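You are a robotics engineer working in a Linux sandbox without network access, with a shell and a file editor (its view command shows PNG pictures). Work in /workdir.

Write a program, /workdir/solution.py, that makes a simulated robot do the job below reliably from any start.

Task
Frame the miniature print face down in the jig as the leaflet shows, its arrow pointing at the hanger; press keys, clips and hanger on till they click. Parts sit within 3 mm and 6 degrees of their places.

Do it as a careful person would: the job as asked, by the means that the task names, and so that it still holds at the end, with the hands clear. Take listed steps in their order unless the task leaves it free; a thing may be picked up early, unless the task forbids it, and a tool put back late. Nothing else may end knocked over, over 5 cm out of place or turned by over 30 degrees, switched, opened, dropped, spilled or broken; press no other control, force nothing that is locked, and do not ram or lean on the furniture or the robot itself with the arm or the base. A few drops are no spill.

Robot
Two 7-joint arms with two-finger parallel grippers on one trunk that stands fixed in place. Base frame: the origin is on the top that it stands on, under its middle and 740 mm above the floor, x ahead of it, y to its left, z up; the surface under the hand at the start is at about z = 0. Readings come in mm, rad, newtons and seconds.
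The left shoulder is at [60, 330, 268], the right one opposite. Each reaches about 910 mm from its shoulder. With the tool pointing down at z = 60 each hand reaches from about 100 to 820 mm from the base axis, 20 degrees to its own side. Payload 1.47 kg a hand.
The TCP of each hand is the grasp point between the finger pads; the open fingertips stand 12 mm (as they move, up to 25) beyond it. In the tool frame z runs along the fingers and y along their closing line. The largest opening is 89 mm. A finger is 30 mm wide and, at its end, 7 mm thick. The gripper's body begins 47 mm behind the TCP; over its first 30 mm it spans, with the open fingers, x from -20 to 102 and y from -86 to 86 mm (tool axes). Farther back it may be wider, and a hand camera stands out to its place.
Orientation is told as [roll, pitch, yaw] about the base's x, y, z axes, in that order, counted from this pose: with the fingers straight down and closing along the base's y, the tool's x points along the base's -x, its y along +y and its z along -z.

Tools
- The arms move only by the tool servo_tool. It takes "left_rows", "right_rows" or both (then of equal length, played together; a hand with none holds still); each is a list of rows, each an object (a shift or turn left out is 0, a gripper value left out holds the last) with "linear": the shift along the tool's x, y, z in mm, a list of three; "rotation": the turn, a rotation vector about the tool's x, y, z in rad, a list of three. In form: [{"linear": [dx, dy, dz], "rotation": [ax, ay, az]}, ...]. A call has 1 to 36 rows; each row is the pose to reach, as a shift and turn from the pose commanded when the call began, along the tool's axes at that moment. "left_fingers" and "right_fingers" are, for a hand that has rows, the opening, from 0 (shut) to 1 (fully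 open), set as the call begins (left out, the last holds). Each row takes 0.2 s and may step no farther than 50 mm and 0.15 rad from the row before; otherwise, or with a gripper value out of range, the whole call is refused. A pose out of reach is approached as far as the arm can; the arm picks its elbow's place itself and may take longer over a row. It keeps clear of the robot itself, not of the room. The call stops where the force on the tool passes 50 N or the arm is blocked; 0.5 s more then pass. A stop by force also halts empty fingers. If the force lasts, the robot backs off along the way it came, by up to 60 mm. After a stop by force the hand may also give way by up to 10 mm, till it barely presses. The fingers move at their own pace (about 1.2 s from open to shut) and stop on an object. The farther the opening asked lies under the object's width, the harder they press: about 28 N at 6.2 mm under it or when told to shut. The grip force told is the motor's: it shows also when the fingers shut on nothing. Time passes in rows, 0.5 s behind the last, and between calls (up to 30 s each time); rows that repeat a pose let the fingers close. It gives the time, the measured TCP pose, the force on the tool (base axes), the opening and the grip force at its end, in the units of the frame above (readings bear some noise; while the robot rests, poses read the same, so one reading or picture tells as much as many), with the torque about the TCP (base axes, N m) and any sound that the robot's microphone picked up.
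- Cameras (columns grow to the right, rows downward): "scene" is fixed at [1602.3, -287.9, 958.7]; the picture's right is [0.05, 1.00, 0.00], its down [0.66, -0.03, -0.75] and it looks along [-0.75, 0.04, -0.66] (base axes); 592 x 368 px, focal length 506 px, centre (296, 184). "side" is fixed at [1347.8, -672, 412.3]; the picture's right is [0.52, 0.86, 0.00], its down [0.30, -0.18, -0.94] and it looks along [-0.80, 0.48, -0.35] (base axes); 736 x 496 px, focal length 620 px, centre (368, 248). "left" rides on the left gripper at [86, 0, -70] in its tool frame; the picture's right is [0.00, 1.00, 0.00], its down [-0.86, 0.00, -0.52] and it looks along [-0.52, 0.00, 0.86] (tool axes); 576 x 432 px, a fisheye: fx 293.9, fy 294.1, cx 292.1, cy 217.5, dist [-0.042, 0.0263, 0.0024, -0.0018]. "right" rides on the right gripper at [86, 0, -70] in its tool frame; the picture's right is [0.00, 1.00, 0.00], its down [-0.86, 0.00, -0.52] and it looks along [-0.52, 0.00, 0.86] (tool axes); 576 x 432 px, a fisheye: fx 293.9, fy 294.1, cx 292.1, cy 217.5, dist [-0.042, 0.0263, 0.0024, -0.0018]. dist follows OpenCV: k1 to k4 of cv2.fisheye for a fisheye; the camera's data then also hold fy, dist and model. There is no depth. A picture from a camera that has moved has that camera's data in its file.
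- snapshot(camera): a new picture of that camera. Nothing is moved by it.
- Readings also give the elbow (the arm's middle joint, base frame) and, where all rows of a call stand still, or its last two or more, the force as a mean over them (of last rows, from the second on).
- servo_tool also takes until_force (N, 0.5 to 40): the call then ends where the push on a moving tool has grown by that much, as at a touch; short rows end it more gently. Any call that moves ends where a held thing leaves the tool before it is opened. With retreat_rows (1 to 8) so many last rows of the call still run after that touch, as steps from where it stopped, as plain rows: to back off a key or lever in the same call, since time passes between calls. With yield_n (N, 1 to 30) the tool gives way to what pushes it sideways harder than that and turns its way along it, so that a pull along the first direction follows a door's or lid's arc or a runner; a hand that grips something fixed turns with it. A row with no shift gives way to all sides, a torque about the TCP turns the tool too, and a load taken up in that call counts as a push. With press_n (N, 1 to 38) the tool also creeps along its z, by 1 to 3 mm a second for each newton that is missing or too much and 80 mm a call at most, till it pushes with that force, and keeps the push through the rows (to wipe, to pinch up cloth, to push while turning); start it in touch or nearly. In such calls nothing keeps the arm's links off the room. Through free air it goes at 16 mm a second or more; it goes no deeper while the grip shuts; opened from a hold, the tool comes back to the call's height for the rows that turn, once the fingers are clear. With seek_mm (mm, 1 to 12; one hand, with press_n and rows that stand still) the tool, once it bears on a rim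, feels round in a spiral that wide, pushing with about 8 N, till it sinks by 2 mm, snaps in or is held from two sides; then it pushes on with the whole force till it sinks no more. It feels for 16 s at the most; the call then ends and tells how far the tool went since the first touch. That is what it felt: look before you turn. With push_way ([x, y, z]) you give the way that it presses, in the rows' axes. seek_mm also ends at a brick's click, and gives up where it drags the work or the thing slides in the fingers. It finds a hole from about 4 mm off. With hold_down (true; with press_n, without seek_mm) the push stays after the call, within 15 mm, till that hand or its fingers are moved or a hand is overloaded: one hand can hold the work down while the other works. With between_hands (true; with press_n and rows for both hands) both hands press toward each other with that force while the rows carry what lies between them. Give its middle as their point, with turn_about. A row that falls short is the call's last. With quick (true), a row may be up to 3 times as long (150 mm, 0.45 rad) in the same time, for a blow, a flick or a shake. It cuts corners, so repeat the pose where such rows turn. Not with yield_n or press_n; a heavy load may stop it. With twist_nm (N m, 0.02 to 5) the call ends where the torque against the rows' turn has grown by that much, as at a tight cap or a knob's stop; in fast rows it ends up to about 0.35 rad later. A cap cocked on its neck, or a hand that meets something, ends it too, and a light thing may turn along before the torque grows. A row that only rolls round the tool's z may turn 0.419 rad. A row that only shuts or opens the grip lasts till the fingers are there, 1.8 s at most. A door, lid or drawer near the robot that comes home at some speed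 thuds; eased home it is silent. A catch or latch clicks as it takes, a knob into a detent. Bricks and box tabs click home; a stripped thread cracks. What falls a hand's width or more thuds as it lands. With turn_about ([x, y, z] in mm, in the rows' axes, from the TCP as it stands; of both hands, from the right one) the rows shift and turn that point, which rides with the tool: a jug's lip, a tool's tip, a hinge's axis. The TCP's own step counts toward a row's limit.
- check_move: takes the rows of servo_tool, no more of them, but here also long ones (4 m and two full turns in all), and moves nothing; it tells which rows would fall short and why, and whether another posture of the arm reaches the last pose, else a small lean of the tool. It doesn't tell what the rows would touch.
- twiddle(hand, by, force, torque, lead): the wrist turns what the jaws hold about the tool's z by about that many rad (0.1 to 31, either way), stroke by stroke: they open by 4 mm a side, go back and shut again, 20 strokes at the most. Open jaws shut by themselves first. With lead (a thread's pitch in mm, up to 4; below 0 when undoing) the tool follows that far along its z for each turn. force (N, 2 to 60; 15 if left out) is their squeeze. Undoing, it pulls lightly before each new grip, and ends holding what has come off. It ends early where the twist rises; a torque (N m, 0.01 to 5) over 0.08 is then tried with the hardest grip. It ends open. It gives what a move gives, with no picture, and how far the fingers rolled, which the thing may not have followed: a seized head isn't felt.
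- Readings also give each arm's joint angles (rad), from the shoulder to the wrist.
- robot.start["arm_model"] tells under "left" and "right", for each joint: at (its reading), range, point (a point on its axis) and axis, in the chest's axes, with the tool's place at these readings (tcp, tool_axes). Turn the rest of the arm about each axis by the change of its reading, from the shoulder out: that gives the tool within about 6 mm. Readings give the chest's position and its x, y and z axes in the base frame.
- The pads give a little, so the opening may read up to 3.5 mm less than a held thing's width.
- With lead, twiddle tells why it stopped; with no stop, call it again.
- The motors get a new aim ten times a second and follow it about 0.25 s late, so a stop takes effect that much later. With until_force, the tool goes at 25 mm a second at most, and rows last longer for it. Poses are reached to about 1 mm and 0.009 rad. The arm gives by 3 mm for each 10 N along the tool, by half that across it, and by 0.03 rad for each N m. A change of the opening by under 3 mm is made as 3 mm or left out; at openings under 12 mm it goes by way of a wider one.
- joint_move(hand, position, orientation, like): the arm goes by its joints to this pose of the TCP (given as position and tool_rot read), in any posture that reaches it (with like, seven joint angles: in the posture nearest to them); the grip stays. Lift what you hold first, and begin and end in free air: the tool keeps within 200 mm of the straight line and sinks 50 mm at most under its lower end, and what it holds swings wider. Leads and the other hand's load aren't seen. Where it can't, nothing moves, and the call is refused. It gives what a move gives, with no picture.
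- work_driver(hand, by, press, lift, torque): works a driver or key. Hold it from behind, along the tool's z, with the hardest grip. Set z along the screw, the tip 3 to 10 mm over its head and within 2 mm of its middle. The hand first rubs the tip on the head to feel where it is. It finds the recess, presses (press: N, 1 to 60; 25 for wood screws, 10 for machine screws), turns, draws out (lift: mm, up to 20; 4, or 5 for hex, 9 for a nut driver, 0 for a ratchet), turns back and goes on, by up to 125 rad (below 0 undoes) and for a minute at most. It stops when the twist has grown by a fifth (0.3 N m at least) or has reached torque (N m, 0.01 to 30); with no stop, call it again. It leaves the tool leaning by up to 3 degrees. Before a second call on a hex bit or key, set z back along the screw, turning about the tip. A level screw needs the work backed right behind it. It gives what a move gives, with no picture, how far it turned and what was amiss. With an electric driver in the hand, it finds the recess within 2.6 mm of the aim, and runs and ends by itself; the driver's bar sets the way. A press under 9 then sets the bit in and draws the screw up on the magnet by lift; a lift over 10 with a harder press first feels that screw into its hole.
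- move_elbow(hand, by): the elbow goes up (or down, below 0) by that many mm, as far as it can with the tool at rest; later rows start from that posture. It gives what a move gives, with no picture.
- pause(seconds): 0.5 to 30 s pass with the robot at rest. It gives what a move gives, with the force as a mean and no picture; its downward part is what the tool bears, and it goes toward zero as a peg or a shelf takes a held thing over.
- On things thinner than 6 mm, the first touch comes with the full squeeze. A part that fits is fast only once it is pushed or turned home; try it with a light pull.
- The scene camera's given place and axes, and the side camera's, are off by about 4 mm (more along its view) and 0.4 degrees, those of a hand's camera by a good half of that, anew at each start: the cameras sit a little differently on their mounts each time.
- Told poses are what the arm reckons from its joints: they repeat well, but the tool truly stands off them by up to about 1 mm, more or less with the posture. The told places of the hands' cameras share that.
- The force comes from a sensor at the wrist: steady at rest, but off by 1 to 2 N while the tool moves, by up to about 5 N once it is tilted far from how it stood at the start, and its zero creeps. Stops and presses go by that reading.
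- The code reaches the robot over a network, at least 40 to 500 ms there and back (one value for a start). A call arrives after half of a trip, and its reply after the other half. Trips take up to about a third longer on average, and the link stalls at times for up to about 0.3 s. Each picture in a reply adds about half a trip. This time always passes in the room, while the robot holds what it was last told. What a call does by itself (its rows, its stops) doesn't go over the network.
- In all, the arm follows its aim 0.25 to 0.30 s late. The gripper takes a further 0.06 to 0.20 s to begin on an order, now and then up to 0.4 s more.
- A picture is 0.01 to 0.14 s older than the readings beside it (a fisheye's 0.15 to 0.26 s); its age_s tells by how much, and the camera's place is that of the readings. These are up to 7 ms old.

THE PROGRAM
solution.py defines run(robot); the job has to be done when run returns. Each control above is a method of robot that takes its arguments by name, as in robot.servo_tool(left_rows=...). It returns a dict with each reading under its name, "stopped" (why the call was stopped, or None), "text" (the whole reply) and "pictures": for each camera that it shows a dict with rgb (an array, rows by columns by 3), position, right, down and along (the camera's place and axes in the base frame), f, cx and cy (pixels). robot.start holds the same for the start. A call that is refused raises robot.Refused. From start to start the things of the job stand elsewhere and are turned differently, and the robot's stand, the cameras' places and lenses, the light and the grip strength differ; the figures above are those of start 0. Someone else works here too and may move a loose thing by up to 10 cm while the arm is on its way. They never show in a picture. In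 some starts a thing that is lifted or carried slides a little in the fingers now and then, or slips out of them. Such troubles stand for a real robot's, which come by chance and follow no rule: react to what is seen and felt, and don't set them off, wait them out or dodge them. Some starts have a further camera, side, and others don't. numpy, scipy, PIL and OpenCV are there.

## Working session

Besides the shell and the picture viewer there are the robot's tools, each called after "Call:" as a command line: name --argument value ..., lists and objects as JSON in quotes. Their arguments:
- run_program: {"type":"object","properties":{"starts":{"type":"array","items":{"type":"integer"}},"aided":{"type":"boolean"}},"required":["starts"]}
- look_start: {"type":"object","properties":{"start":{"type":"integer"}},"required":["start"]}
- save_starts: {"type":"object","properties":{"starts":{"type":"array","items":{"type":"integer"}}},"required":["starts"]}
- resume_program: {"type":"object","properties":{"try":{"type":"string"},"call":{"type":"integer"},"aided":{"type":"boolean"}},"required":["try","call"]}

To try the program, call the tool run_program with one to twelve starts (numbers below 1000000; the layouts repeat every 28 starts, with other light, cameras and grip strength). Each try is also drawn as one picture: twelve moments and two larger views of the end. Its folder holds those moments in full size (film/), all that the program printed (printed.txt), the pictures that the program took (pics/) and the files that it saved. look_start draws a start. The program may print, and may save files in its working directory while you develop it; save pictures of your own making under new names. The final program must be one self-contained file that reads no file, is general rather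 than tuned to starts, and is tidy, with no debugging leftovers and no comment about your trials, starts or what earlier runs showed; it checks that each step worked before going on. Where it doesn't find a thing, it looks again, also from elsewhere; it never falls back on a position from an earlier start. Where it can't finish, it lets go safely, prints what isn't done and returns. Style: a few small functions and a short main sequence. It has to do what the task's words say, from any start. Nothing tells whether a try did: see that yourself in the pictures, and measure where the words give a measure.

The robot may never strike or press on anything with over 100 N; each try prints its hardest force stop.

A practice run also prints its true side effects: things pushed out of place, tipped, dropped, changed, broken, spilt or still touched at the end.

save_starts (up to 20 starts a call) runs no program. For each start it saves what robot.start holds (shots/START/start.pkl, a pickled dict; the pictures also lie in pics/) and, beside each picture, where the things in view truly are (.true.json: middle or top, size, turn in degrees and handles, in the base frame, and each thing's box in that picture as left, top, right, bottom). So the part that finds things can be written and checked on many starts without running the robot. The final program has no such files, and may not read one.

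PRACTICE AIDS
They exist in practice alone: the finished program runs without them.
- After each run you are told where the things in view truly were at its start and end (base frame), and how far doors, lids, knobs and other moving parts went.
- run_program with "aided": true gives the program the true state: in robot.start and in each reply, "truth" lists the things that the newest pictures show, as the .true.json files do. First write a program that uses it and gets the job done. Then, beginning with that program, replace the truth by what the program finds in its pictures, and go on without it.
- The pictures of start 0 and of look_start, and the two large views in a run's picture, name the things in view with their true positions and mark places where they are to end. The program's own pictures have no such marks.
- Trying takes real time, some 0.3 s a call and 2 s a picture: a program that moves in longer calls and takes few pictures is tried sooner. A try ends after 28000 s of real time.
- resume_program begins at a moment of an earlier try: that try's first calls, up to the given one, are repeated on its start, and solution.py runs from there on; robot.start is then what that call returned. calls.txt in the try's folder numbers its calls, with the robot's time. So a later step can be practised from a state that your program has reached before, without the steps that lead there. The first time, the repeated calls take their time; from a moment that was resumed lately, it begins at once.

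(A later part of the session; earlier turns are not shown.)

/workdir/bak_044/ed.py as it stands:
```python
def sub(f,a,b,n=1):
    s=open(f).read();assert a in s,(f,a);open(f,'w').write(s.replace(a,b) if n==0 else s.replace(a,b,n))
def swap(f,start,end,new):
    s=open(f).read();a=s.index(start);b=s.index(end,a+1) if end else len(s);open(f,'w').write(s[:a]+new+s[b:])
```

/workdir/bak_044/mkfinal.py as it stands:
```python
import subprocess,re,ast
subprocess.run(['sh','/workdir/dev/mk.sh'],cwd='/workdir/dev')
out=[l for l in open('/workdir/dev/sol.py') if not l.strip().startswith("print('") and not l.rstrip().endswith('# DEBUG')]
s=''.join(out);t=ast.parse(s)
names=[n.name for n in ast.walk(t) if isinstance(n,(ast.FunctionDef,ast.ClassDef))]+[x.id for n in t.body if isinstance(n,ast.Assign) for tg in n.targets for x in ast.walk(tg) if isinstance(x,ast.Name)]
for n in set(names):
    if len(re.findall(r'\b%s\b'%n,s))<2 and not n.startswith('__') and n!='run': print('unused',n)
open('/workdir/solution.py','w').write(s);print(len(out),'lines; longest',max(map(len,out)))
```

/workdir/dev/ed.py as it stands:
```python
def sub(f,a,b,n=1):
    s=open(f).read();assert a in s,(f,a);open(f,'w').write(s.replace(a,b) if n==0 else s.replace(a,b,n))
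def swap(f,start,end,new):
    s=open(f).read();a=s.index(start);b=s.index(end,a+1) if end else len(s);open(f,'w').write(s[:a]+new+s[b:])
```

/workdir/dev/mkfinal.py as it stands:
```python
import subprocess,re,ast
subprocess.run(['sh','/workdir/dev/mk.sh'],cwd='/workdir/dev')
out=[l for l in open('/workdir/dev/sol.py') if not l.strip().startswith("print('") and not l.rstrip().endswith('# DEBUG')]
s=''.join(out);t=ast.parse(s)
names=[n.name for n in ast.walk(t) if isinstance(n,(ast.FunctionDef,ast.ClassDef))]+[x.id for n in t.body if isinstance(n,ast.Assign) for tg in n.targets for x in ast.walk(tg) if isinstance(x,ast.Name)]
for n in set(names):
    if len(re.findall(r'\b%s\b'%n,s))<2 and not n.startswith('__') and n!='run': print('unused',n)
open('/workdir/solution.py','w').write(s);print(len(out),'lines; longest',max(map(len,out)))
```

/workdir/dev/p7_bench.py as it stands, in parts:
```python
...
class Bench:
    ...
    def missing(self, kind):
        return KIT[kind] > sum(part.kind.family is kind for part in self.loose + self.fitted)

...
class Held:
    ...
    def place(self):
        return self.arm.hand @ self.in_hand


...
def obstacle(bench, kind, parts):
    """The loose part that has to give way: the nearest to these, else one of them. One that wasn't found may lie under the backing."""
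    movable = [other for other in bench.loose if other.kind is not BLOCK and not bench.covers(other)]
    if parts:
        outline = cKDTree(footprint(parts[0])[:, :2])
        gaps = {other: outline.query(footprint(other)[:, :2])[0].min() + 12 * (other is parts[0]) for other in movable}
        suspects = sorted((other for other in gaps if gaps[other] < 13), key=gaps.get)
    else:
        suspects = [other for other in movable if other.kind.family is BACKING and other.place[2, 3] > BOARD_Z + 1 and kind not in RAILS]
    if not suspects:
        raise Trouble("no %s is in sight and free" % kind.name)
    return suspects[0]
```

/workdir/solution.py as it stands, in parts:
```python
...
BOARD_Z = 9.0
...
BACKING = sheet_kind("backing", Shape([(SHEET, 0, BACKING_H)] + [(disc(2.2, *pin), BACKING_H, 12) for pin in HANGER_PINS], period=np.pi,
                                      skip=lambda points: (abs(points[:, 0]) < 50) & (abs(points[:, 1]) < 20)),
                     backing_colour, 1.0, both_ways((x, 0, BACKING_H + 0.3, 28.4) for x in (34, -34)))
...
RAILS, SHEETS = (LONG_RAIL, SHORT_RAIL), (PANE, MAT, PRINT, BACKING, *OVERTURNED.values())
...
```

```bash
cd /workdir; cat dev/p3_find.py dev/p5_survey.py
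```

```text
# ---------------------------------------------------------------- searching top views

def ground(origin, half, z, cell):
    """Grid of points at height z around origin, rows along its y."""
    x, y = np.meshgrid(*(np.arange(-int(size / cell), int(size / cell) + 1) * cell for size in half))
    return apply(origin, np.dstack([x, y, np.full(x.shape, z - origin[2, 3])]))


def top_view(views, images, points, levels=(0,)):
    """What the images show at all these levels over each point, near and steep views counting most."""
    total, weights = 0, 0
    for view, image in zip(views, images):
        rays = view.place[:3, 3] - points
        pixels = [view.project(points + (0, 0, level)) for level in levels]
        seen = np.min([read(view.free, each, cv2.INTER_NEAREST) for each in pixels], 0)
        weight = seen * (rays[..., 2] * view.lens["f"] / (rays ** 2).sum(-1)) ** 2
        total, weights = total + weight * np.min([read(image, each) for each in pixels], 0), weights + weight
    return (total / np.maximum(weights, 1e-9)).astype(np.float32)


def pattern(shape, yaw, cell, rim):
    """Filter that rewards the shape's footprint and punishes a rim around it."""
    size = shape.radius + rim + cell
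    inside = np.isfinite(shape.span(ground(pose(yaw=-yaw), (size, size), 0, cell))[1])
    around = (cv2.distanceTransform(np.uint8(~inside), cv2.DIST_L2, 3) * cell <= rim) & ~inside
    return np.float32(inside / inside.sum() - around / around.sum())


def matches(evidence, points, shape, rim, count):
    """The best matches of the shape's footprint in a top view, as (score, pose)."""
    across = points[0, 1] - points[0, 0]
    cell, base = np.linalg.norm(across), np.arctan2(across[1], across[0])
    best, turns = np.full(evidence.shape, -1, np.float32), np.zeros(evidence.shape)
    for yaw in np.arange(0, shape.period, min(0.26, 2.5 * cell / shape.radius)):
        score = cv2.filter2D(evidence, -1, pattern(shape, yaw, cell, rim), borderType=cv2.BORDER_CONSTANT)
        turns[score > best] = yaw
        best = np.maximum(best, score)
    found = []
    for _ in range(count):
        row, col = np.unravel_index(best.argmax(), best.shape)
        found.append((float(best[row, col]), pose(*points[row, col], yaw=base + turns[row, col])))
        cv2.circle(best, (int(col), int(row)), int(0.6 * shape.radius / cell), -1, -1)
    return found


def ramp(value, low, high):
    return np.clip((value - low) / (high - low), 0, 1)


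def find_jig(views):
    """The jig, from its four green corners, with x pointing away from the robot; or None."""
    logs = [np.log(cv2.GaussianBlur(view.rgb, (0, 0), 0.7) + 10) for view in views]
    green = [ramp(log[..., 1] - log[..., 0], 0.05, 0.25) for log in logs]
    points = ground(pose(500, -200), (400, 500), BOARD_Z + JIG.height, 3.0)
    score, place = matches(top_view(views, green, points), points, JIG_CORNERS, 15, 1)[0]
    if score < 0.25:
        return None
    return fit(views, JIG, pose(*place[:2, 3], BOARD_Z, wrap(yaw_of(place), np.pi)), (9, 9, 0, 0, 0, 0.06)).place


def leaflet_points(along, up):
    """Points of the leaflet in its own frame: origin in the middle of its foot, x toward the reader."""
    along, up = np.broadcast_arrays(along, up)
    return np.stack([-up * np.sin(LEAFLET_LEAN), along, up * np.cos(LEAFLET_LEAN)], -1)


def find_leaflet(views, jig):
    """The leaflet that leans behind the board, from its four edges."""
    share = np.linspace(0.03, 0.97, 20)
    half, height = LEAFLET_SIZE[0] / 2, LEAFLET_SIZE[1]
    points = np.vstack([leaflet_points(half * (2 * share - 1), up) for up in (0, height)]
                       + [leaflet_points(along, height * share) for along in (-half, half)])
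    ways = np.repeat([leaflet_points(1.0, 0.0), leaflet_points(0.0, 1.0)], 40, axis=0)
    middle = apply(jig, (-200, 0, -BOARD_Z))
    shifts = ground(pose(yaw=yaw_of(jig)), (80, 160), 0, 5.0).reshape(-1, 1, 3)
    places = [pose(*middle, yaw_of(jig) + turn) for turn in np.arange(-0.4, 0.4, 0.025)]
    table = np.zeros((len(places), len(shifts)))
    for view in views:
        blur = 4.5 * view.lens["f"] / np.linalg.norm(view.place[:3, 3] - middle)
        soft = cv2.GaussianBlur(view.rgb, (0, 0), blur) * blur / 8
        slopes = [cv2.Sobel(soft, -1, *order) * view.free[..., None] for order in ((1, 0), (0, 1))]
        for scores, place in zip(table, places):
            way = view.project(apply(place, points + ways)) - view.project(apply(place, points))
            way /= np.linalg.norm(way, axis=1, keepdims=True) + 1e-9
            pixels = view.project(apply(place, points) + shifts)
            by_col, by_row = (read(slope, pixels) for slope in slopes)
            across = np.linalg.norm(by_col * way[:, 1:] - by_row * way[:, :1], axis=2)
            along = np.linalg.norm(by_col * way[:, :1] + by_row * way[:, 1:], axis=2)
            scores += np.clip(across - 2 * along, 0, 8).mean(1)
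    turn, shift = np.unravel_index(table.argmax(), table.shape)
    return pose(*shifts[shift, 0]) @ places[turn]


# ---------------------------------------------------------------- looking around

def views_of(arm, aims, distance, lean):
    """A picture for each aim, a point and a yaw: from that side or from the nearest one that the arm has room for, if any."""
    views = []
    for point, yaw in aims:
        options = [camera_pose(point, distance + farther, yaw + turn, lean + more)
                   for farther, more in ((0, 0), (0, -0.2), (60, 0.1)) for turn in (0, 0.4, -0.4, 0.9, -0.9, 1.6, -1.6)]
        hand = next((hand for gap in (15, 8, 2) for hand in options if arm.room(hand) >= gap and arm.route(hand)), None)
        if hand is not None:
            arm.travel(hand)
            views.append(arm.look())
    return views


def adjusted(views, jig, mount):
    """The jig's pose and the camera's mount that suit all views: first as each view alone shows the jig, then edge by edge."""
    for reach, alone in ((9.0, True), (4.0, True), (3.0, False), (2.0, False), (1.5, False), (1.5, False)):
        rows = []
        for view in views:
            view.place = view.hand @ mount
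            strength, slopes = edge_profiles(view, JIG, jig, (), reach)
            offsets, weights = nearest_edges(strength, reach)
            if alone:
                own = max(narrowed([view], JIG, [jig @ pose(*shift) for shift in disc(4)[::5]], (7, 7, 5, 0, 0, 0.02)), key=lambda found: found.support)
                offsets, weights = slopes @ six_of(inv(jig) @ own.place), np.full(len(slopes), own.support ** 4)
            link = inv(jig) @ view.place
            by_mount = np.array([six_of(link @ step(-move) @ inv(link)) / 1e-4 for move in np.eye(6) * 1e-4]).T
            rows.append(np.c_[slopes[:, [0, 1, 5]], slopes @ by_mount, offsets, weights])
        rows = np.vstack(rows)
        change = robust_solve(rows[:, :9], rows[:, 9], rows[:, 10], reach, np.array([9, 9, 0.1, 3, 3, 3, 0.01, 0.01, 0.01]))
        jig, mount = jig @ pose(change[0], change[1], yaw=change[2]), mount @ step(change[3:])
    return jig, mount


def calibrate(arm, jig):
    """Finds the jig exactly, and how the camera sits on the hand, from pictures of the jig from all sides."""
    for turn in (0, 0.5, -0.4):
        middle = apply(jig, (0, 0, PLATE_H))
        views = views_of(arm, [(middle, yaw_of(jig) + turn + side) for side in np.arange(-2, 2) * np.pi / 2], 180, 0.45)
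        if len(views) > 2:
            jig, arm.mount = adjusted(views, jig, arm.mount)
            if min(fit([view], JIG, jig, (0.3, 0.3, 0.3, 0, 0, 0)).support for view in views) > 0.65:
                return jig
    raise Trouble("the jig can't be made out exactly")


def measure_leaflet(arm):
    """The leaflet's pose made exact by close pictures of its end beside the shoulder, where the arm has least room."""
    half, height = LEAFLET_SIZE[0] / 2, LEAFLET_SIZE[1]
    sheet, middle = Shape([(box(height / 2, half), -2, 0)], spacing=5), pose(*leaflet_points(0.0, height / 2), pitch=np.pi / 2 - LEAFLET_LEAN)
    end = np.sign(apply(inv(arm.leaflet), arm.shoulder)[1])
    point = apply(arm.leaflet, leaflet_points(end * half, 0.7 * height))
    views = views_of(arm, [(point, yaw_of(arm.leaflet) + end * turn) for turn in (0.1, 0.7)], 260, 0.5)
    found = fit(views, sheet, arm.leaflet @ middle, (6, 10, 10, 0.02, 0.02, 0.03))
    found = fit(views, sheet, found.place, (3, 3, 3, 0.01, 0.01, 0.01))
    print('leaflet', len(views), found.support, six_of(inv(arm.leaflet) @ found.place @ inv(middle)))
    return found.place @ inv(middle) if found.support > 0.55 and len(views) > 1 else arm.leaflet


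def survey_views(arm, board, turn):
    spots = [(-66, y) for y in (50, 190, 330)] + [(84, y) for y in (330, 190, 50, -100, -250)] + [(-66, -250), (-66, -100)]
    return views_of(arm, [(apply(board, (x, y, 0)), yaw_of(board) - np.pi / 2 + turn) for x, y in spots], 250, 0.15)
```

```bash
cd /workdir/dev; python3 - <<'EOF'
from ed import *
sub('p7_bench.py','''        suspects = [other for other in movable if other.kind.family is BACKING and other.place[2, 3] > BOARD_Z + 1 and kind not in RAILS]''','''        hidden = bench.missing(kind.family) and kind not in RAILS
        suspects = [other for other in movable if hidden and other.kind.family is BACKING and other.place[2, 3] > BOARD_Z + 1]''')
EOF
python3 mkfinal.py; cd ..; python3 -m pyflakes solution.py 2>&1 | head; grep -n "print(" solution.py; cp solution.py bak_044/clean_045.py
```

```text
1942 lines; longest 156
python3.13: No module named pyflakes
924:    points = footprint(Part(kind, pose()), 3.0)
953:    points = footprint(Part(kind, pose()), 1.5)
974:    middle = footprint(part).mean(0)
986:def footprint(part, cell=2.0):
994:    return np.isfinite(second.kind.shape.span(apply(inv(second.place), footprint(first)))[1]).mean()
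998:    points = footprint(upper)
1293:    tops = cKDTree(np.vstack([footprint(other, 4.0) + (0, 0, other.kind.shape.height) for other in bench.loose + bench.fitted + bench.rests]))
1430:        level[2, 3] = heights(footprint(part), bench.board, bench.around(part)).min()
1437:    others, points, grips = bench.around(part, 130), footprint(part, 3.0), plucking_grips(bench, part)[1]
1438:    taken = cKDTree(np.vstack([footprint(other, 4.0)[:, :2] for other in others]))
1477:    if grip is None and part.kind in SHEETS and footprint(part)[:, 2].min() > BOARD_Z + 4:
1559:        outline = cKDTree(footprint(parts[0])[:, :2])
1560:        gaps = {other: outline.query(footprint(other)[:, :2])[0].min() + 12 * (other is parts[0]) for other in movable}
1718:        dark = read(key_colour(*tints(view, bench.board)), view.project(footprint(Part(KEY, raised(seat, KEY.shape.height)), 1.0)))
1942:        print("Not done: " + flaw)
```

Call:
run_program --starts '[1000,1001,1002,1003,1004,1005,1006,1007,1008,1009,1010,1011]'

```text
start 1000: the program ran to its end; ended at 976 s after 651 calls; force stops 0; side effects: none; picture: runs/045_start1000/film.png
truly, at the start (base frame, mm): short frame rail middle [741.0, -557.0, 21.0], turned -25.0 degrees; long frame rail middle [737.0, -387.0, 21.0], turned 135.0 degrees; short frame rail middle [258.0, -126.0, 21.0], turned 54.0 degrees; long frame rail middle [454.0, -77.0, 21.0], turned -45.0 degrees; clear pane middle [580.0, -424.0, 18.0], turned 135.0 degrees; window mat middle [647.0, -491.0, 18.0], turned 135.0 degrees; miniature print middle [368.0, -212.0, 18.0], turned 135.0 degrees; backing board middle [390.0, -183.0, 25.0], turned 118.0 degrees; butterfly key middle [694.0, -277.0, 16.0], turned 3.0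 degrees; butterfly key middle [809.0, -492.0, 16.0], turned 49.0 degrees; butterfly key middle [310.0, -32.0, 16.0], turned -54.0 degrees; butterfly key middle [489.0, -25.0, 16.0], turned -152.0 degrees; brass clip middle [750.0, -298.0, 15.0], turned -166.0 degrees; brass clip middle [684.0, -395.0, 15.0], turned 66.0 degrees; brass clip middle [346.0, -84.0, 15.0], turned 136.0 degrees; brass clip middle [339.0, 61.0, 15.0], turned 37.0 degrees
truly, at the end (base frame, mm): short frame rail middle [478.0, -313.0, 35.0], turned -45.0 degrees; long frame rail middle [560.0, -290.0, 35.0], turned 45.0 degrees; short frame rail middle [582.0, -210.0, 35.0], turned 135.0 degrees; long frame rail middle [502.0, -233.0, 35.0], turned -135.0 degrees; clear pane middle [531.0, -261.0, 28.0], turned -45.0 degrees; window mat middle [529.0, -261.0, 30.0], turned -45.0 degrees; miniature print middle [530.0, -261.0, 32.0], turned -45.0 degrees; backing board middle [529.0, -262.0, 39.0], turned 135.0 degrees; butterfly key middle [615.0, -238.0, 34.0], turned 46.0 degrees; butterfly key middle [446.0, -284.0, 34.0], turned 45.0 degrees; butterfly key middle [507.0, -345.0, 34.0], turned 135.0 degrees; butterfly key middle [554.0, -177.0, 34.0], turned 135.0 degrees; brass clip middle [578.0, -214.0, 47.0], turned 136.0 degrees; brass clip middle [555.0, -285.0, 47.0], turned 46.0 degrees; brass clip middle [483.0, -308.0, 47.0], turned -44.0 degrees; brass clip middle [507.0, -237.0, 47.0], turned -134.0 degrees

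start 1001: the program ran to its end; ended at 1377 s after 818 calls; force stops 0; side effects: none; picture: runs/045_start1001/film.png
truly, at the start (base frame, mm): short frame rail middle [698.0, -557.0, 21.0], turned -135.0 degrees; long frame rail middle [821.0, -338.0, 21.0], turned -44.0 degrees; short frame rail middle [215.0, -59.0, 21.0], turned 45.0 degrees; long frame rail middle [405.0, -55.0, 21.0], turned 135.0 degrees; clear pane middle [580.0, -424.0, 18.0], turned 135.0 degrees; window mat middle [647.0, -491.0, 18.0], turned 135.0 degrees; miniature print middle [368.0, -212.0, 18.0], turned 135.0 degrees; backing board middle [315.0, -101.0, 22.0], turned -179.0 degrees; butterfly key middle [692.0, -309.0, 16.0], turned -9.0 degrees; butterfly key middle [653.0, -145.0, 16.0], turned 142.0 degrees; butterfly key middle [493.0, -142.0, 16.0], turned 112.0 degrees; butterfly key middle [588.0, -89.0, 16.0], turned -120.0 degrees; brass clip middle [753.0, -492.0, 15.0], turned 25.0 degrees; brass clip middle [777.0, -355.0, 15.0], turned 41.0 degrees; brass clip middle [615.0, -123.0, 15.0], turned 5.0 degrees; brass clip middle [409.0, 100.0, 15.0], turned -16.0 degrees
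truly, at the end (base frame, mm): short frame rail middle [582.0, -210.0, 35.0], turned 135.0 degrees; long frame rail middle [501.0, -233.0, 35.0], turned -135.0 degrees; short frame rail middle [478.0, -314.0, 35.0], turned -45.0 degrees; long frame rail middle [559.0, -291.0, 35.0], turned 45.0 degrees; clear pane middle [530.0, -262.0, 28.0], turned -45.0 degrees; window mat middle [529.0, -262.0, 30.0], turned -45.0 degrees; miniature print middle [529.0, -262.0, 32.0], turned -45.0 degrees; backing board middle [529.0, -262.0, 39.0], turned 135.0 degrees; butterfly key middle [507.0, -346.0, 34.0], turned 135.0 degrees; butterfly key middle [446.0, -285.0, 34.0], turned 45.0 degrees; butterfly key middle [553.0, -178.0, 34.0], turned -45.0 degrees; butterfly key middle [614.0, -239.0, 34.0], turned -135.0 degrees; brass clip middle [483.0, -309.0, 47.0], turned -46.0 degrees; brass clip middle [577.0, -215.0, 47.0], turned 136.0 degrees; brass clip middle [506.0, -238.0, 47.0], turned -136.0 degrees; brass clip middle [554.0, -286.0, 47.0], turned 46.0 degrees

start 1002: the program ran to its end; ended at 2269 s after 1394 calls; force stops 7, the hardest at 87 N; side effects: framing print is still touched; picture: runs/045_start1002/film.png
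truly, at the start (base frame, mm): short frame rail middle [698.0, -557.0, 21.0], turned -135.0 degrees; long frame rail middle [737.0, -387.0, 21.0], turned 135.0 degrees; short frame rail middle [239.0, -97.0, 21.0], turned -135.0 degrees; long frame rail middle [424.0, -76.0, 21.0], turned -33.0 degrees; clear pane middle [580.0, -424.0, 18.0], turned 135.0 degrees; window mat middle [647.0, -491.0, 18.0], turned 135.0 degrees; miniature print middle [368.0, -212.0, 18.0], turned 135.0 degrees; backing board middle [341.0, -150.0, 24.0], turned 17.0 degrees; butterfly key middle [575.0, -63.0, 16.0], turned 139.0 degrees; butterfly key middle [630.0, -163.0, 16.0], turned -69.0 degrees; butterfly key middle [691.0, -169.0, 16.0], turned 102.0 degrees; butterfly key middle [453.0, 14.0, 16.0], turned -111.0 degrees; brass clip middle [830.0, -322.0, 15.0], turned -81.0 degrees; brass clip middle [658.0, -280.0, 15.0], turned -56.0 degrees; brass clip middle [339.0, 31.0, 15.0], turned -144.0 degrees; brass clip middle [370.0, 63.0, 15.0], turned 151.0 degrees
truly, at the end (base frame, mm): short frame rail middle [478.0, -313.0, 35.0], turned -45.0 degrees; long frame rail middle [502.0, -233.0, 35.0], turned -135.0 degrees; short frame rail middle [582.0, -210.0, 35.0], turned 135.0 degrees; long frame rail middle [559.0, -290.0, 35.0], turned 45.0 degrees; clear pane middle [530.0, -262.0, 28.0], turned 135.0 degrees; window mat middle [530.0, -261.0, 30.0], turned -45.0 degrees; miniature print middle [334.0, 123.0, 307.0], turned -178.0 degrees; backing board middle [353.0, -125.0, 23.0], turned 40.0 degrees; butterfly key middle [614.0, -238.0, 34.0], turned -135.0 degrees; butterfly key middle [554.0, -177.0, 34.0], turned 137.0 degrees; butterfly key middle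 [447.0, -285.0, 34.0], turned -135.0 degrees; butterfly key middle [507.0, -345.0, 34.0], turned 135.0 degrees; brass clip middle [830.0, -322.0, 15.0], turned -81.0 degrees; brass clip middle [658.0, -280.0, 15.0], turned -56.0 degrees; brass clip middle [339.0, 31.0, 15.0], turned -144.0 degrees; brass clip middle [370.0, 63.0, 15.0], turned 151.0 degrees
Not done: the left arm was stopped on its way, so these are not fitted: print, backing, clip, clip, clip, clip, hanger

start 1003: the program ran to its end; ended at 1161 s after 658 calls; force stops 0; side effects: none; picture: runs/045_start1003/film.png
truly, at the start (base frame, mm): short frame rail middle [698.0, -557.0, 21.0], turned -135.0 degrees; long frame rail middle [823.0, -445.0, 21.0], turned -57.0 degrees; short frame rail middle [242.0, -62.0, 21.0], turned -96.0 degrees; long frame rail middle [480.0, -54.0, 21.0], turned -137.0 degrees; clear pane middle [580.0, -424.0, 18.0], turned 135.0 degrees; window mat middle [647.0, -491.0, 18.0], turned 135.0 degrees; miniature print middle [368.0, -212.0, 18.0], turned 135.0 degrees; backing board middle [387.0, 23.0, 21.0], turned -179.0 degrees; butterfly key middle [500.0, -131.0, 16.0], turned 145.0 degrees; butterfly key middle [452.0, -149.0, 16.0], turned -60.0 degrees; butterfly key middle [596.0, -98.0, 16.0], turned 81.0 degrees; butterfly key middle [610.0, -327.0, 16.0], turned -96.0 degrees; brass clip middle [697.0, -368.0, 15.0], turned -39.0 degrees; brass clip middle [739.0, -266.0, 15.0], turned 12.0 degrees; brass clip middle [464.0, 4.0, 15.0], turned 135.0 degrees; brass clip middle [531.0, -88.0, 15.0], turned -82.0 degrees
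truly, at the end (base frame, mm): short frame rail middle [478.0, -313.0, 35.0], turned -45.0 degrees; long frame rail middle [502.0, -233.0, 35.0], turned -135.0 degrees; short frame rail middle [582.0, -209.0, 35.0], turned 135.0 degrees; long frame rail middle [559.0, -290.0, 35.0], turned 45.0 degrees; clear pane middle [531.0, -261.0, 28.0], turned -45.0 degrees; window mat middle [530.0, -261.0, 30.0], turned -45.0 degrees; miniature print middle [529.0, -261.0, 32.0], turned -45.0 degrees; backing board middle [529.0, -261.0, 39.0], turned 135.0 degrees; butterfly key middle [554.0, -177.0, 34.0], turned -45.0 degrees; butterfly key middle [615.0, -239.0, 34.0], turned -135.0 degrees; butterfly key middle [446.0, -284.0, 34.0], turned 45.0 degrees; butterfly key middle [507.0, -345.0, 34.0], turned 133.0 degrees; brass clip middle [578.0, -214.0, 47.0], turned 136.0 degrees; brass clip middle [483.0, -308.0, 47.0], turned -45.0 degrees; brass clip middle [507.0, -237.0, 47.0], turned -133.0 degrees; brass clip middle [555.0, -285.0, 47.0], turned 45.0 degrees

start 1004: the program ran to its end; ended at 1141 s after 625 calls; force stops 0; side effects: none; picture: runs/045_start1004/film.png
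truly, at the start (base frame, mm): short frame rail middle [698.0, -557.0, 21.0], turned -135.0 degrees; long frame rail middle [737.0, -387.0, 21.0], turned 135.0 degrees; short frame rail middle [208.0, -70.0, 21.0], turned -124.0 degrees; long frame rail middle [405.0, -55.0, 21.0], turned 135.0 degrees; clear pane middle [580.0, -424.0, 18.0], turned 135.0 degrees; window mat middle [647.0, -491.0, 18.0], turned 135.0 degrees; miniature print middle [368.0, -212.0, 18.0], turned 135.0 degrees; backing board middle [301.0, -145.0, 23.0], turned 135.0 degrees; butterfly key middle [836.0, -383.0, 16.0], turned -41.0 degrees; butterfly key middle [844.0, -325.0, 16.0], turned -21.0 degrees; butterfly key middle [690.0, -201.0, 16.0], turned 58.0 degrees; butterfly key middle [629.0, -150.0, 16.0], turned 121.0 degrees; brass clip middle [535.0, -101.0, 15.0], turned 70.0 degrees; brass clip middle [878.0, -396.0, 15.0], turned -88.0 degrees; brass clip middle [583.0, -116.0, 15.0], turned -94.0 degrees; brass clip middle [304.0, -32.0, 15.0], turned 12.0 degrees
truly, at the end (base frame, mm): short frame rail middle [478.0, -313.0, 35.0], turned -45.0 degrees; long frame rail middle [502.0, -233.0, 35.0], turned -135.0 degrees; short frame rail middle [582.0, -210.0, 35.0], turned 135.0 degrees; long frame rail middle [560.0, -290.0, 35.0], turned 45.0 degrees; clear pane middle [531.0, -262.0, 28.0], turned -45.0 degrees; window mat middle [530.0, -262.0, 30.0], turned -45.0 degrees; miniature print middle [530.0, -262.0, 32.0], turned -45.0 degrees; backing board middle [530.0, -262.0, 39.0], turned 135.0 degrees; butterfly key middle [615.0, -238.0, 34.0], turned -135.0 degrees; butterfly key middle [447.0, -284.0, 34.0], turned -135.0 degrees; butterfly key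 middle [507.0, -345.0, 34.0], turned -46.0 degrees; butterfly key middle [554.0, -178.0, 34.0], turned -45.0 degrees; brass clip middle [555.0, -285.0, 47.0], turned 45.0 degrees; brass clip middle [483.0, -308.0, 47.0], turned -45.0 degrees; brass clip middle [578.0, -215.0, 47.0], turned 137.0 degrees; brass clip middle [506.0, -237.0, 47.0], turned -134.0 degrees

start 1005: the program ran to its end; ended at 1227 s after 779 calls; force stops 0; side effects: none; picture: runs/045_start1005/film.png
truly, at the start (base frame, mm): short frame rail middle [678.0, -609.0, 21.0], turned 56.0 degrees; long frame rail middle [696.0, -311.0, 21.0], turned 20.0 degrees; short frame rail middle [209.0, -119.0, 21.0], turned 145.0 degrees; long frame rail middle [370.0, -90.0, 21.0], turned 135.0 degrees; clear pane middle [545.0, -459.0, 18.0], turned 135.0 degrees; window mat middle [612.0, -527.0, 18.0], turned 135.0 degrees; miniature print middle [332.0, -247.0, 18.0], turned 135.0 degrees; backing board middle [304.0, -206.0, 24.0], turned -9.0 degrees; butterfly key middle [526.0, -134.0, 16.0], turned 83.0 degrees; butterfly key middle [837.0, -432.0, 16.0], turned -47.0 degrees; butterfly key middle [569.0, -177.0, 16.0], turned 96.0 degrees; butterfly key middle [495.0, -44.0, 16.0], turned 150.0 degrees; brass clip middle [513.0, -417.0, 15.0], turned -48.0 degrees; brass clip middle [712.0, -439.0, 15.0], turned -104.0 degrees; brass clip middle [352.0, -4.0, 15.0], turned -150.0 degrees; brass clip middle [257.0, -10.0, 15.0], turned -10.0 degrees
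truly, at the end (base frame, mm): short frame rail middle [443.0, -348.0, 35.0], turned -45.0 degrees; long frame rail middle [524.0, -326.0, 35.0], turned 45.0 degrees; short frame rail middle [547.0, -245.0, 35.0], turned 135.0 degrees; long frame rail middle [466.0, -268.0, 35.0], turned -135.0 degrees; clear pane middle [495.0, -297.0, 28.0], turned -45.0 degrees; window mat middle [494.0, -297.0, 30.0], turned 135.0 degrees; miniature print middle [494.0, -297.0, 32.0], turned -45.0 degrees; backing board middle [494.0, -297.0, 39.0], turned 135.0 degrees; butterfly key middle [518.0, -213.0, 34.0], turned -46.0 degrees; butterfly key middle [411.0, -320.0, 34.0], turned -135.0 degrees; butterfly key middle [472.0, -381.0, 34.0], turned -47.0 degrees; butterfly key middle [579.0, -274.0, 34.0], turned 44.0 degrees; brass clip middle [448.0, -344.0, 47.0], turned -44.0 degrees; brass clip middle [519.0, -321.0, 47.0], turned 45.0 degrees; brass clip middle [542.0, -250.0, 47.0], turned 134.0 degrees; brass clip middle [471.0, -273.0, 47.0], turned -135.0 degrees

start 1006: the program ran to its end; ended at 1637 s after 946 calls; force stops 0; side effects: none; picture: runs/045_start1006/film.png
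truly, at the start (base frame, mm): short frame rail middle [648.0, -561.0, 21.0], turned -34.0 degrees; long frame rail middle [732.0, -392.0, 21.0], turned -42.0 degrees; short frame rail middle [135.0, -79.0, 21.0], turned -113.0 degrees; long frame rail middle [260.0, 52.0, 21.0], turned -41.0 degrees; clear pane middle [509.0, -424.0, 18.0], turned 135.0 degrees; window mat middle [576.0, -491.0, 18.0], turned 135.0 degrees; miniature print middle [297.0, -212.0, 18.0], turned 135.0 degrees; backing board middle [245.0, -168.0, 21.0], turned 132.0 degrees; butterfly key middle [742.0, -292.0, 16.0], turned -109.0 degrees; butterfly key middle [540.0, -100.0, 16.0], turned 149.0 degrees; butterfly key middle [426.0, -23.0, 16.0], turned -130.0 degrees; butterfly key middle [292.0, -74.0, 16.0], turned -40.0 degrees; brass clip middle [601.0, -159.0, 15.0], turned 177.0 degrees; brass clip middle [641.0, -437.0, 15.0], turned -140.0 degrees; brass clip middle [404.0, -102.0, 15.0], turned -100.0 degrees; brass clip middle [189.0, -11.0, 15.0], turned 77.0 degrees
truly, at the end (base frame, mm): short frame rail middle [512.0, -210.0, 35.0], turned 135.0 degrees; long frame rail middle [489.0, -290.0, 35.0], turned 45.0 degrees; short frame rail middle [408.0, -313.0, 35.0], turned -45.0 degrees; long frame rail middle [431.0, -233.0, 35.0], turned -135.0 degrees; clear pane middle [460.0, -261.0, 28.0], turned -45.0 degrees; window mat middle [459.0, -262.0, 30.0], turned -45.0 degrees; miniature print middle [459.0, -262.0, 32.0], turned -45.0 degrees; backing board middle [459.0, -262.0, 39.0], turned 135.0 degrees; butterfly key middle [436.0, -345.0, 34.0], turned 135.0 degrees; butterfly key middle [483.0, -178.0, 34.0], turned -45.0 degrees; butterfly key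 middle [376.0, -285.0, 34.0], turned -135.0 degrees; butterfly key middle [544.0, -239.0, 34.0], turned -135.0 degrees; brass clip middle [507.0, -215.0, 47.0], turned 136.0 degrees; brass clip middle [412.0, -308.0, 47.0], turned -45.0 degrees; brass clip middle [484.0, -285.0, 47.0], turned 45.0 degrees; brass clip middle [436.0, -238.0, 47.0], turned -135.0 degrees

start 1007: the program ran to its end; ended at 1497 s after 813 calls; force stops 0; side effects: none; picture: runs/045_start1007/film.png
truly, at the start (base frame, mm): short frame rail middle [745.0, -551.0, 21.0], turned 175.0 degrees; long frame rail middle [737.0, -387.0, 21.0], turned 135.0 degrees; short frame rail middle [239.0, -97.0, 21.0], turned -135.0 degrees; long frame rail middle [414.0, -109.0, 21.0], turned -53.0 degrees; clear pane middle [580.0, -424.0, 18.0], turned 135.0 degrees; window mat middle [647.0, -491.0, 18.0], turned 135.0 degrees; miniature print middle [368.0, -212.0, 18.0], turned 135.0 degrees; backing board middle [301.0, -145.0, 23.0], turned 135.0 degrees; butterfly key middle [806.0, -291.0, 16.0], turned 52.0 degrees; butterfly key middle [661.0, -382.0, 16.0], turned -15.0 degrees; butterfly key middle [612.0, -143.0, 16.0], turned 73.0 degrees; butterfly key middle [450.0, 53.0, 16.0], turned 168.0 degrees; brass clip middle [704.0, -424.0, 15.0], turned 51.0 degrees; brass clip middle [805.0, -375.0, 15.0], turned 163.0 degrees; brass clip middle [245.0, -19.0, 15.0], turned 65.0 degrees; brass clip middle [385.0, 32.0, 15.0], turned -86.0 degrees
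truly, at the end (base frame, mm): short frame rail middle [479.0, -313.0, 35.0], turned -45.0 degrees; long frame rail middle [502.0, -233.0, 35.0], turned -135.0 degrees; short frame rail middle [582.0, -209.0, 35.0], turned 135.0 degrees; long frame rail middle [560.0, -290.0, 35.0], turned 45.0 degrees; clear pane middle [531.0, -261.0, 28.0], turned -45.0 degrees; window mat middle [530.0, -262.0, 30.0], turned -45.0 degrees; miniature print middle [529.0, -262.0, 32.0], turned -45.0 degrees; backing board middle [529.0, -262.0, 39.0], turned 135.0 degrees; butterfly key middle [447.0, -285.0, 34.0], turned 45.0 degrees; butterfly key middle [554.0, -177.0, 34.0], turned 135.0 degrees; butterfly key middle [615.0, -238.0, 34.0], turned 45.0 degrees; butterfly key middle [507.0, -345.0, 34.0], turned 134.0 degrees; brass clip middle [578.0, -214.0, 47.0], turned 135.0 degrees; brass clip middle [483.0, -308.0, 47.0], turned -44.0 degrees; brass clip middle [555.0, -285.0, 47.0], turned 45.0 degrees; brass clip middle [506.0, -238.0, 47.0], turned -136.0 degrees

start 1008: the program ran to its end; ended at 1301 s after 729 calls; force stops 0; side effects: none; picture: runs/045_start1008/film.png
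truly, at the start (base frame, mm): short frame rail middle [723.0, -551.0, 21.0], turned 32.0 degrees; long frame rail middle [737.0, -387.0, 21.0], turned 135.0 degrees; short frame rail middle [229.0, -56.0, 21.0], turned 86.0 degrees; long frame rail middle [537.0, -100.0, 21.0], turned -137.0 degrees; clear pane middle [580.0, -424.0, 18.0], turned 135.0 degrees; window mat middle [647.0, -491.0, 18.0], turned 135.0 degrees; miniature print middle [368.0, -212.0, 18.0], turned 135.0 degrees; backing board middle [361.0, -148.0, 24.0], turned -12.0 degrees; butterfly key middle [588.0, -131.0, 16.0], turned 119.0 degrees; butterfly key middle [828.0, -474.0, 16.0], turned -94.0 degrees; butterfly key middle [701.0, -193.0, 16.0], turned -72.0 degrees; butterfly key middle [507.0, 1.0, 16.0], turned 148.0 degrees; brass clip middle [783.0, -315.0, 15.0], turned -110.0 degrees; brass clip middle [893.0, -426.0, 15.0], turned -105.0 degrees; brass clip middle [333.0, 40.0, 15.0], turned 127.0 degrees; brass clip middle [435.0, 22.0, 15.0], turned 108.0 degrees
truly, at the end (base frame, mm): short frame rail middle [478.0, -313.0, 35.0], turned -45.0 degrees; long frame rail middle [502.0, -233.0, 35.0], turned -135.0 degrees; short frame rail middle [582.0, -210.0, 35.0], turned 135.0 degrees; long frame rail middle [560.0, -290.0, 35.0], turned 45.0 degrees; clear pane middle [530.0, -261.0, 28.0], turned -45.0 degrees; window mat middle [530.0, -262.0, 30.0], turned -45.0 degrees; miniature print middle [530.0, -262.0, 32.0], turned -45.0 degrees; backing board middle [529.0, -262.0, 39.0], turned 135.0 degrees; butterfly key middle [615.0, -239.0, 34.0], turned 47.0 degrees; butterfly key middle [447.0, -284.0, 34.0], turned -135.0 degrees; butterfly key middle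 [554.0, -177.0, 34.0], turned 135.0 degrees; butterfly key middle [507.0, -345.0, 34.0], turned -45.0 degrees; brass clip middle [578.0, -214.0, 47.0], turned 135.0 degrees; brass clip middle [483.0, -308.0, 47.0], turned -44.0 degrees; brass clip middle [555.0, -286.0, 47.0], turned 46.0 degrees; brass clip middle [506.0, -238.0, 47.0], turned -136.0 degrees

start 1009: the program ran to its end; ended at 1714 s after 1091 calls; force stops 0; side effects: none; picture: runs/045_start1009/film.png
truly, at the start (base frame, mm): short frame rail middle [718.0, -537.0, 21.0], turned 45.0 degrees; long frame rail middle [737.0, -387.0, 21.0], turned 135.0 degrees; short frame rail middle [225.0, -65.0, 21.0], turned -49.0 degrees; long frame rail middle [339.0, -10.0, 21.0], turned 133.0 degrees; clear pane middle [580.0, -424.0, 18.0], turned 135.0 degrees; window mat middle [647.0, -491.0, 18.0], turned 135.0 degrees; miniature print middle [368.0, -212.0, 20.0], turned 135.0 degrees; backing board middle [322.0, -162.0, 21.0], turned 35.0 degrees; butterfly key middle [684.0, -207.0, 16.0], turned 35.0 degrees; butterfly key middle [659.0, -155.0, 16.0], turned 66.0 degrees; butterfly key middle [550.0, -49.0, 16.0], turned 97.0 degrees; butterfly key middle [462.0, -54.0, 16.0], turned 61.0 degrees; brass clip middle [743.0, -325.0, 15.0], turned 176.0 degrees; brass clip middle [826.0, -355.0, 15.0], turned -58.0 degrees; brass clip middle [381.0, 23.0, 15.0], turned -1.0 degrees; brass clip middle [602.0, -113.0, 15.0], turned 97.0 degrees
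truly, at the end (base frame, mm): short frame rail middle [478.0, -313.0, 35.0], turned -45.0 degrees; long frame rail middle [559.0, -290.0, 35.0], turned 45.0 degrees; short frame rail middle [582.0, -210.0, 35.0], turned 135.0 degrees; long frame rail middle [502.0, -233.0, 35.0], turned -135.0 degrees; clear pane middle [531.0, -262.0, 28.0], turned -45.0 degrees; window mat middle [531.0, -262.0, 30.0], turned -45.0 degrees; miniature print middle [530.0, -261.0, 32.0], turned -45.0 degrees; backing board middle [530.0, -261.0, 39.0], turned 135.0 degrees; butterfly key middle [553.0, -178.0, 34.0], turned -45.0 degrees; butterfly key middle [507.0, -345.0, 34.0], turned -46.0 degrees; butterfly key middle [447.0, -285.0, 34.0], turned 45.0 degrees; butterfly key middle [614.0, -238.0, 34.0], turned 45.0 degrees; brass clip middle [507.0, -238.0, 47.0], turned -134.0 degrees; brass clip middle [483.0, -308.0, 47.0], turned -46.0 degrees; brass clip middle [554.0, -285.0, 47.0], turned 46.0 degrees; brass clip middle [577.0, -215.0, 47.0], turned 135.0 degrees
Not done: the hanger can't be got at, so these are not fitted: hanger

start 1010: the program ran to its end; ended at 4923 s after 2176 calls; force stops 0; side effects: none; picture: runs/045_start1010/film.png
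truly, at the start (base frame, mm): short frame rail middle [738.0, -546.0, 21.0], turned 37.0 degrees; long frame rail middle [786.0, -417.0, 21.0], turned -34.0 degrees; short frame rail middle [259.0, -9.0, 21.0], turned 48.0 degrees; long frame rail middle [405.0, -55.0, 21.0], turned 135.0 degrees; clear pane middle [580.0, -424.0, 18.0], turned 135.0 degrees; window mat middle [647.0, -491.0, 18.0], turned 135.0 degrees; miniature print middle [368.0, -212.0, 18.0], turned 135.0 degrees; backing board middle [301.0, -145.0, 23.0], turned 135.0 degrees; butterfly key middle [763.0, -283.0, 16.0], turned 120.0 degrees; butterfly key middle [893.0, -413.0, 16.0], turned 57.0 degrees; butterfly key middle [477.0, -63.0, 16.0], turned -63.0 degrees; butterfly key middle [369.0, -92.0, 16.0], turned -38.0 degrees; brass clip middle [667.0, -316.0, 15.0], turned 62.0 degrees; brass clip middle [660.0, -391.0, 15.0], turned -134.0 degrees; brass clip middle [602.0, -96.0, 15.0], turned -136.0 degrees; brass clip middle [522.0, -127.0, 15.0], turned -45.0 degrees
truly, at the end (base frame, mm): short frame rail middle [479.0, -314.0, 35.0], turned -45.0 degrees; long frame rail middle [501.0, -233.0, 35.0], turned -135.0 degrees; short frame rail middle [582.0, -210.0, 35.0], turned 135.0 degrees; long frame rail middle [559.0, -291.0, 35.0], turned 45.0 degrees; clear pane middle [580.0, -424.0, 18.0], turned 135.0 degrees; window mat middle [647.0, -491.0, 18.0], turned 135.0 degrees; miniature print middle [368.0, -212.0, 18.0], turned 135.0 degrees; backing board middle [400.0, -9.0, 15.0], turned 143.0 degrees; butterfly key middle [508.0, -346.0, 35.0], turned -45.0 degrees; butterfly key middle [446.0, -285.0, 35.0], turned 48.0 degrees; butterfly key middle [553.0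, -178.0, 34.0], turned -136.0 degrees; butterfly key middle [614.0, -239.0, 35.0], turned -137.0 degrees; brass clip middle [667.0, -316.0, 15.0], turned 62.0 degrees; brass clip middle [660.0, -391.0, 15.0], turned -134.0 degrees; brass clip middle [603.0, -96.0, 15.0], turned -136.0 degrees; brass clip middle [522.0, -127.0, 15.0], turned -45.0 degrees
Not done: no key is in sight and free, so these are not fitted: key, pane, mat, print, backing, clip, clip, clip, clip, hanger
Not done: a key didn't click
Not done: a key didn't click
Not done: a key didn't click

start 1011: the program ran to its end; ended at 1172 s after 768 calls; force stops 0; side effects: none; picture: runs/045_start1011/film.png
truly, at the start (base frame, mm): short frame rail middle [763.0, -536.0, 21.0], turned -66.0 degrees; long frame rail middle [737.0, -387.0, 21.0], turned 135.0 degrees; short frame rail middle [216.0, -62.0, 21.0], turned 62.0 degrees; long frame rail middle [405.0, -55.0, 21.0], turned 135.0 degrees; clear pane middle [580.0, -424.0, 18.0], turned 135.0 degrees; window mat middle [647.0, -491.0, 18.0], turned 135.0 degrees; miniature print middle [368.0, -212.0, 18.0], turned 135.0 degrees; backing board middle [327.0, -167.0, 24.0], turned -162.0 degrees; butterfly key middle [683.0, -566.0, 16.0], turned 84.0 degrees; butterfly key middle [876.0, -437.0, 16.0], turned 97.0 degrees; butterfly key middle [460.0, 2.0, 16.0], turned 19.0 degrees; butterfly key middle [670.0, -181.0, 16.0], turned -9.0 degrees; brass clip middle [693.0, -407.0, 15.0], turned -178.0 degrees; brass clip middle [799.0, -342.0, 15.0], turned -84.0 degrees; brass clip middle [392.0, -111.0, 15.0], turned -89.0 degrees; brass clip middle [440.0, 80.0, 15.0], turned -137.0 degrees
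truly, at the end (base frame, mm): short frame rail middle [478.0, -313.0, 35.0], turned -45.0 degrees; long frame rail middle [502.0, -233.0, 35.0], turned -135.0 degrees; short frame rail middle [582.0, -209.0, 35.0], turned 135.0 degrees; long frame rail middle [559.0, -290.0, 35.0], turned 45.0 degrees; clear pane middle [531.0, -261.0, 28.0], turned -45.0 degrees; window mat middle [529.0, -262.0, 30.0], turned -45.0 degrees; miniature print middle [530.0, -261.0, 32.0], turned -45.0 degrees; backing board middle [529.0, -261.0, 39.0], turned 135.0 degrees; butterfly key middle [614.0, -239.0, 34.0], turned 45.0 degrees; butterfly key middle [447.0, -284.0, 34.0], turned 45.0 degrees; butterfly key middle [507.0, -345.0, 34.0], turned -45.0 degrees; butterfly key middle [554.0, -177.0, 34.0], turned 135.0 degrees; brass clip middle [507.0, -237.0, 47.0], turned -134.0 degrees; brass clip middle [483.0, -308.0, 47.0], turned -45.0 degrees; brass clip middle [578.0, -214.0, 47.0], turned 136.0 degrees; brass clip middle [555.0, -285.0, 47.0], turned 44.0 degrees
```

```bash
cd /workdir; ls runs/045_start1002; ls runs/045_start1002/film; cat runs/045_start1002/printed.txt | head; awk '{print $4}' runs/045_start1002/calls.txt | sort | uniq -c; grep -v "s servo_tool$\|s snapshot$\|s joint_move$" runs/045_start1002/calls.txt | head; ls runs/045_start1002/pics | grep left | tr '\n' ' '
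```

```text
calls.txt
film
film.png
pics
printed.txt
solution.py
00_0s.png
01_54s.png
02_129s.png
03_180s.png
04_333s.png
05_516s.png
06_793s.png
07_1035s.png
08_1275s.png
09_1494s.png
10_1848s.png
11_2269s.png
Not done: the left arm was stopped on its way, so these are not fitted: print, backing, clip, clip, clip, clip, hanger
    307 joint_move
    755 servo_tool
    323 snapshot
000_left.json 000_left.png 1396_left.json 1396_left.png 
```

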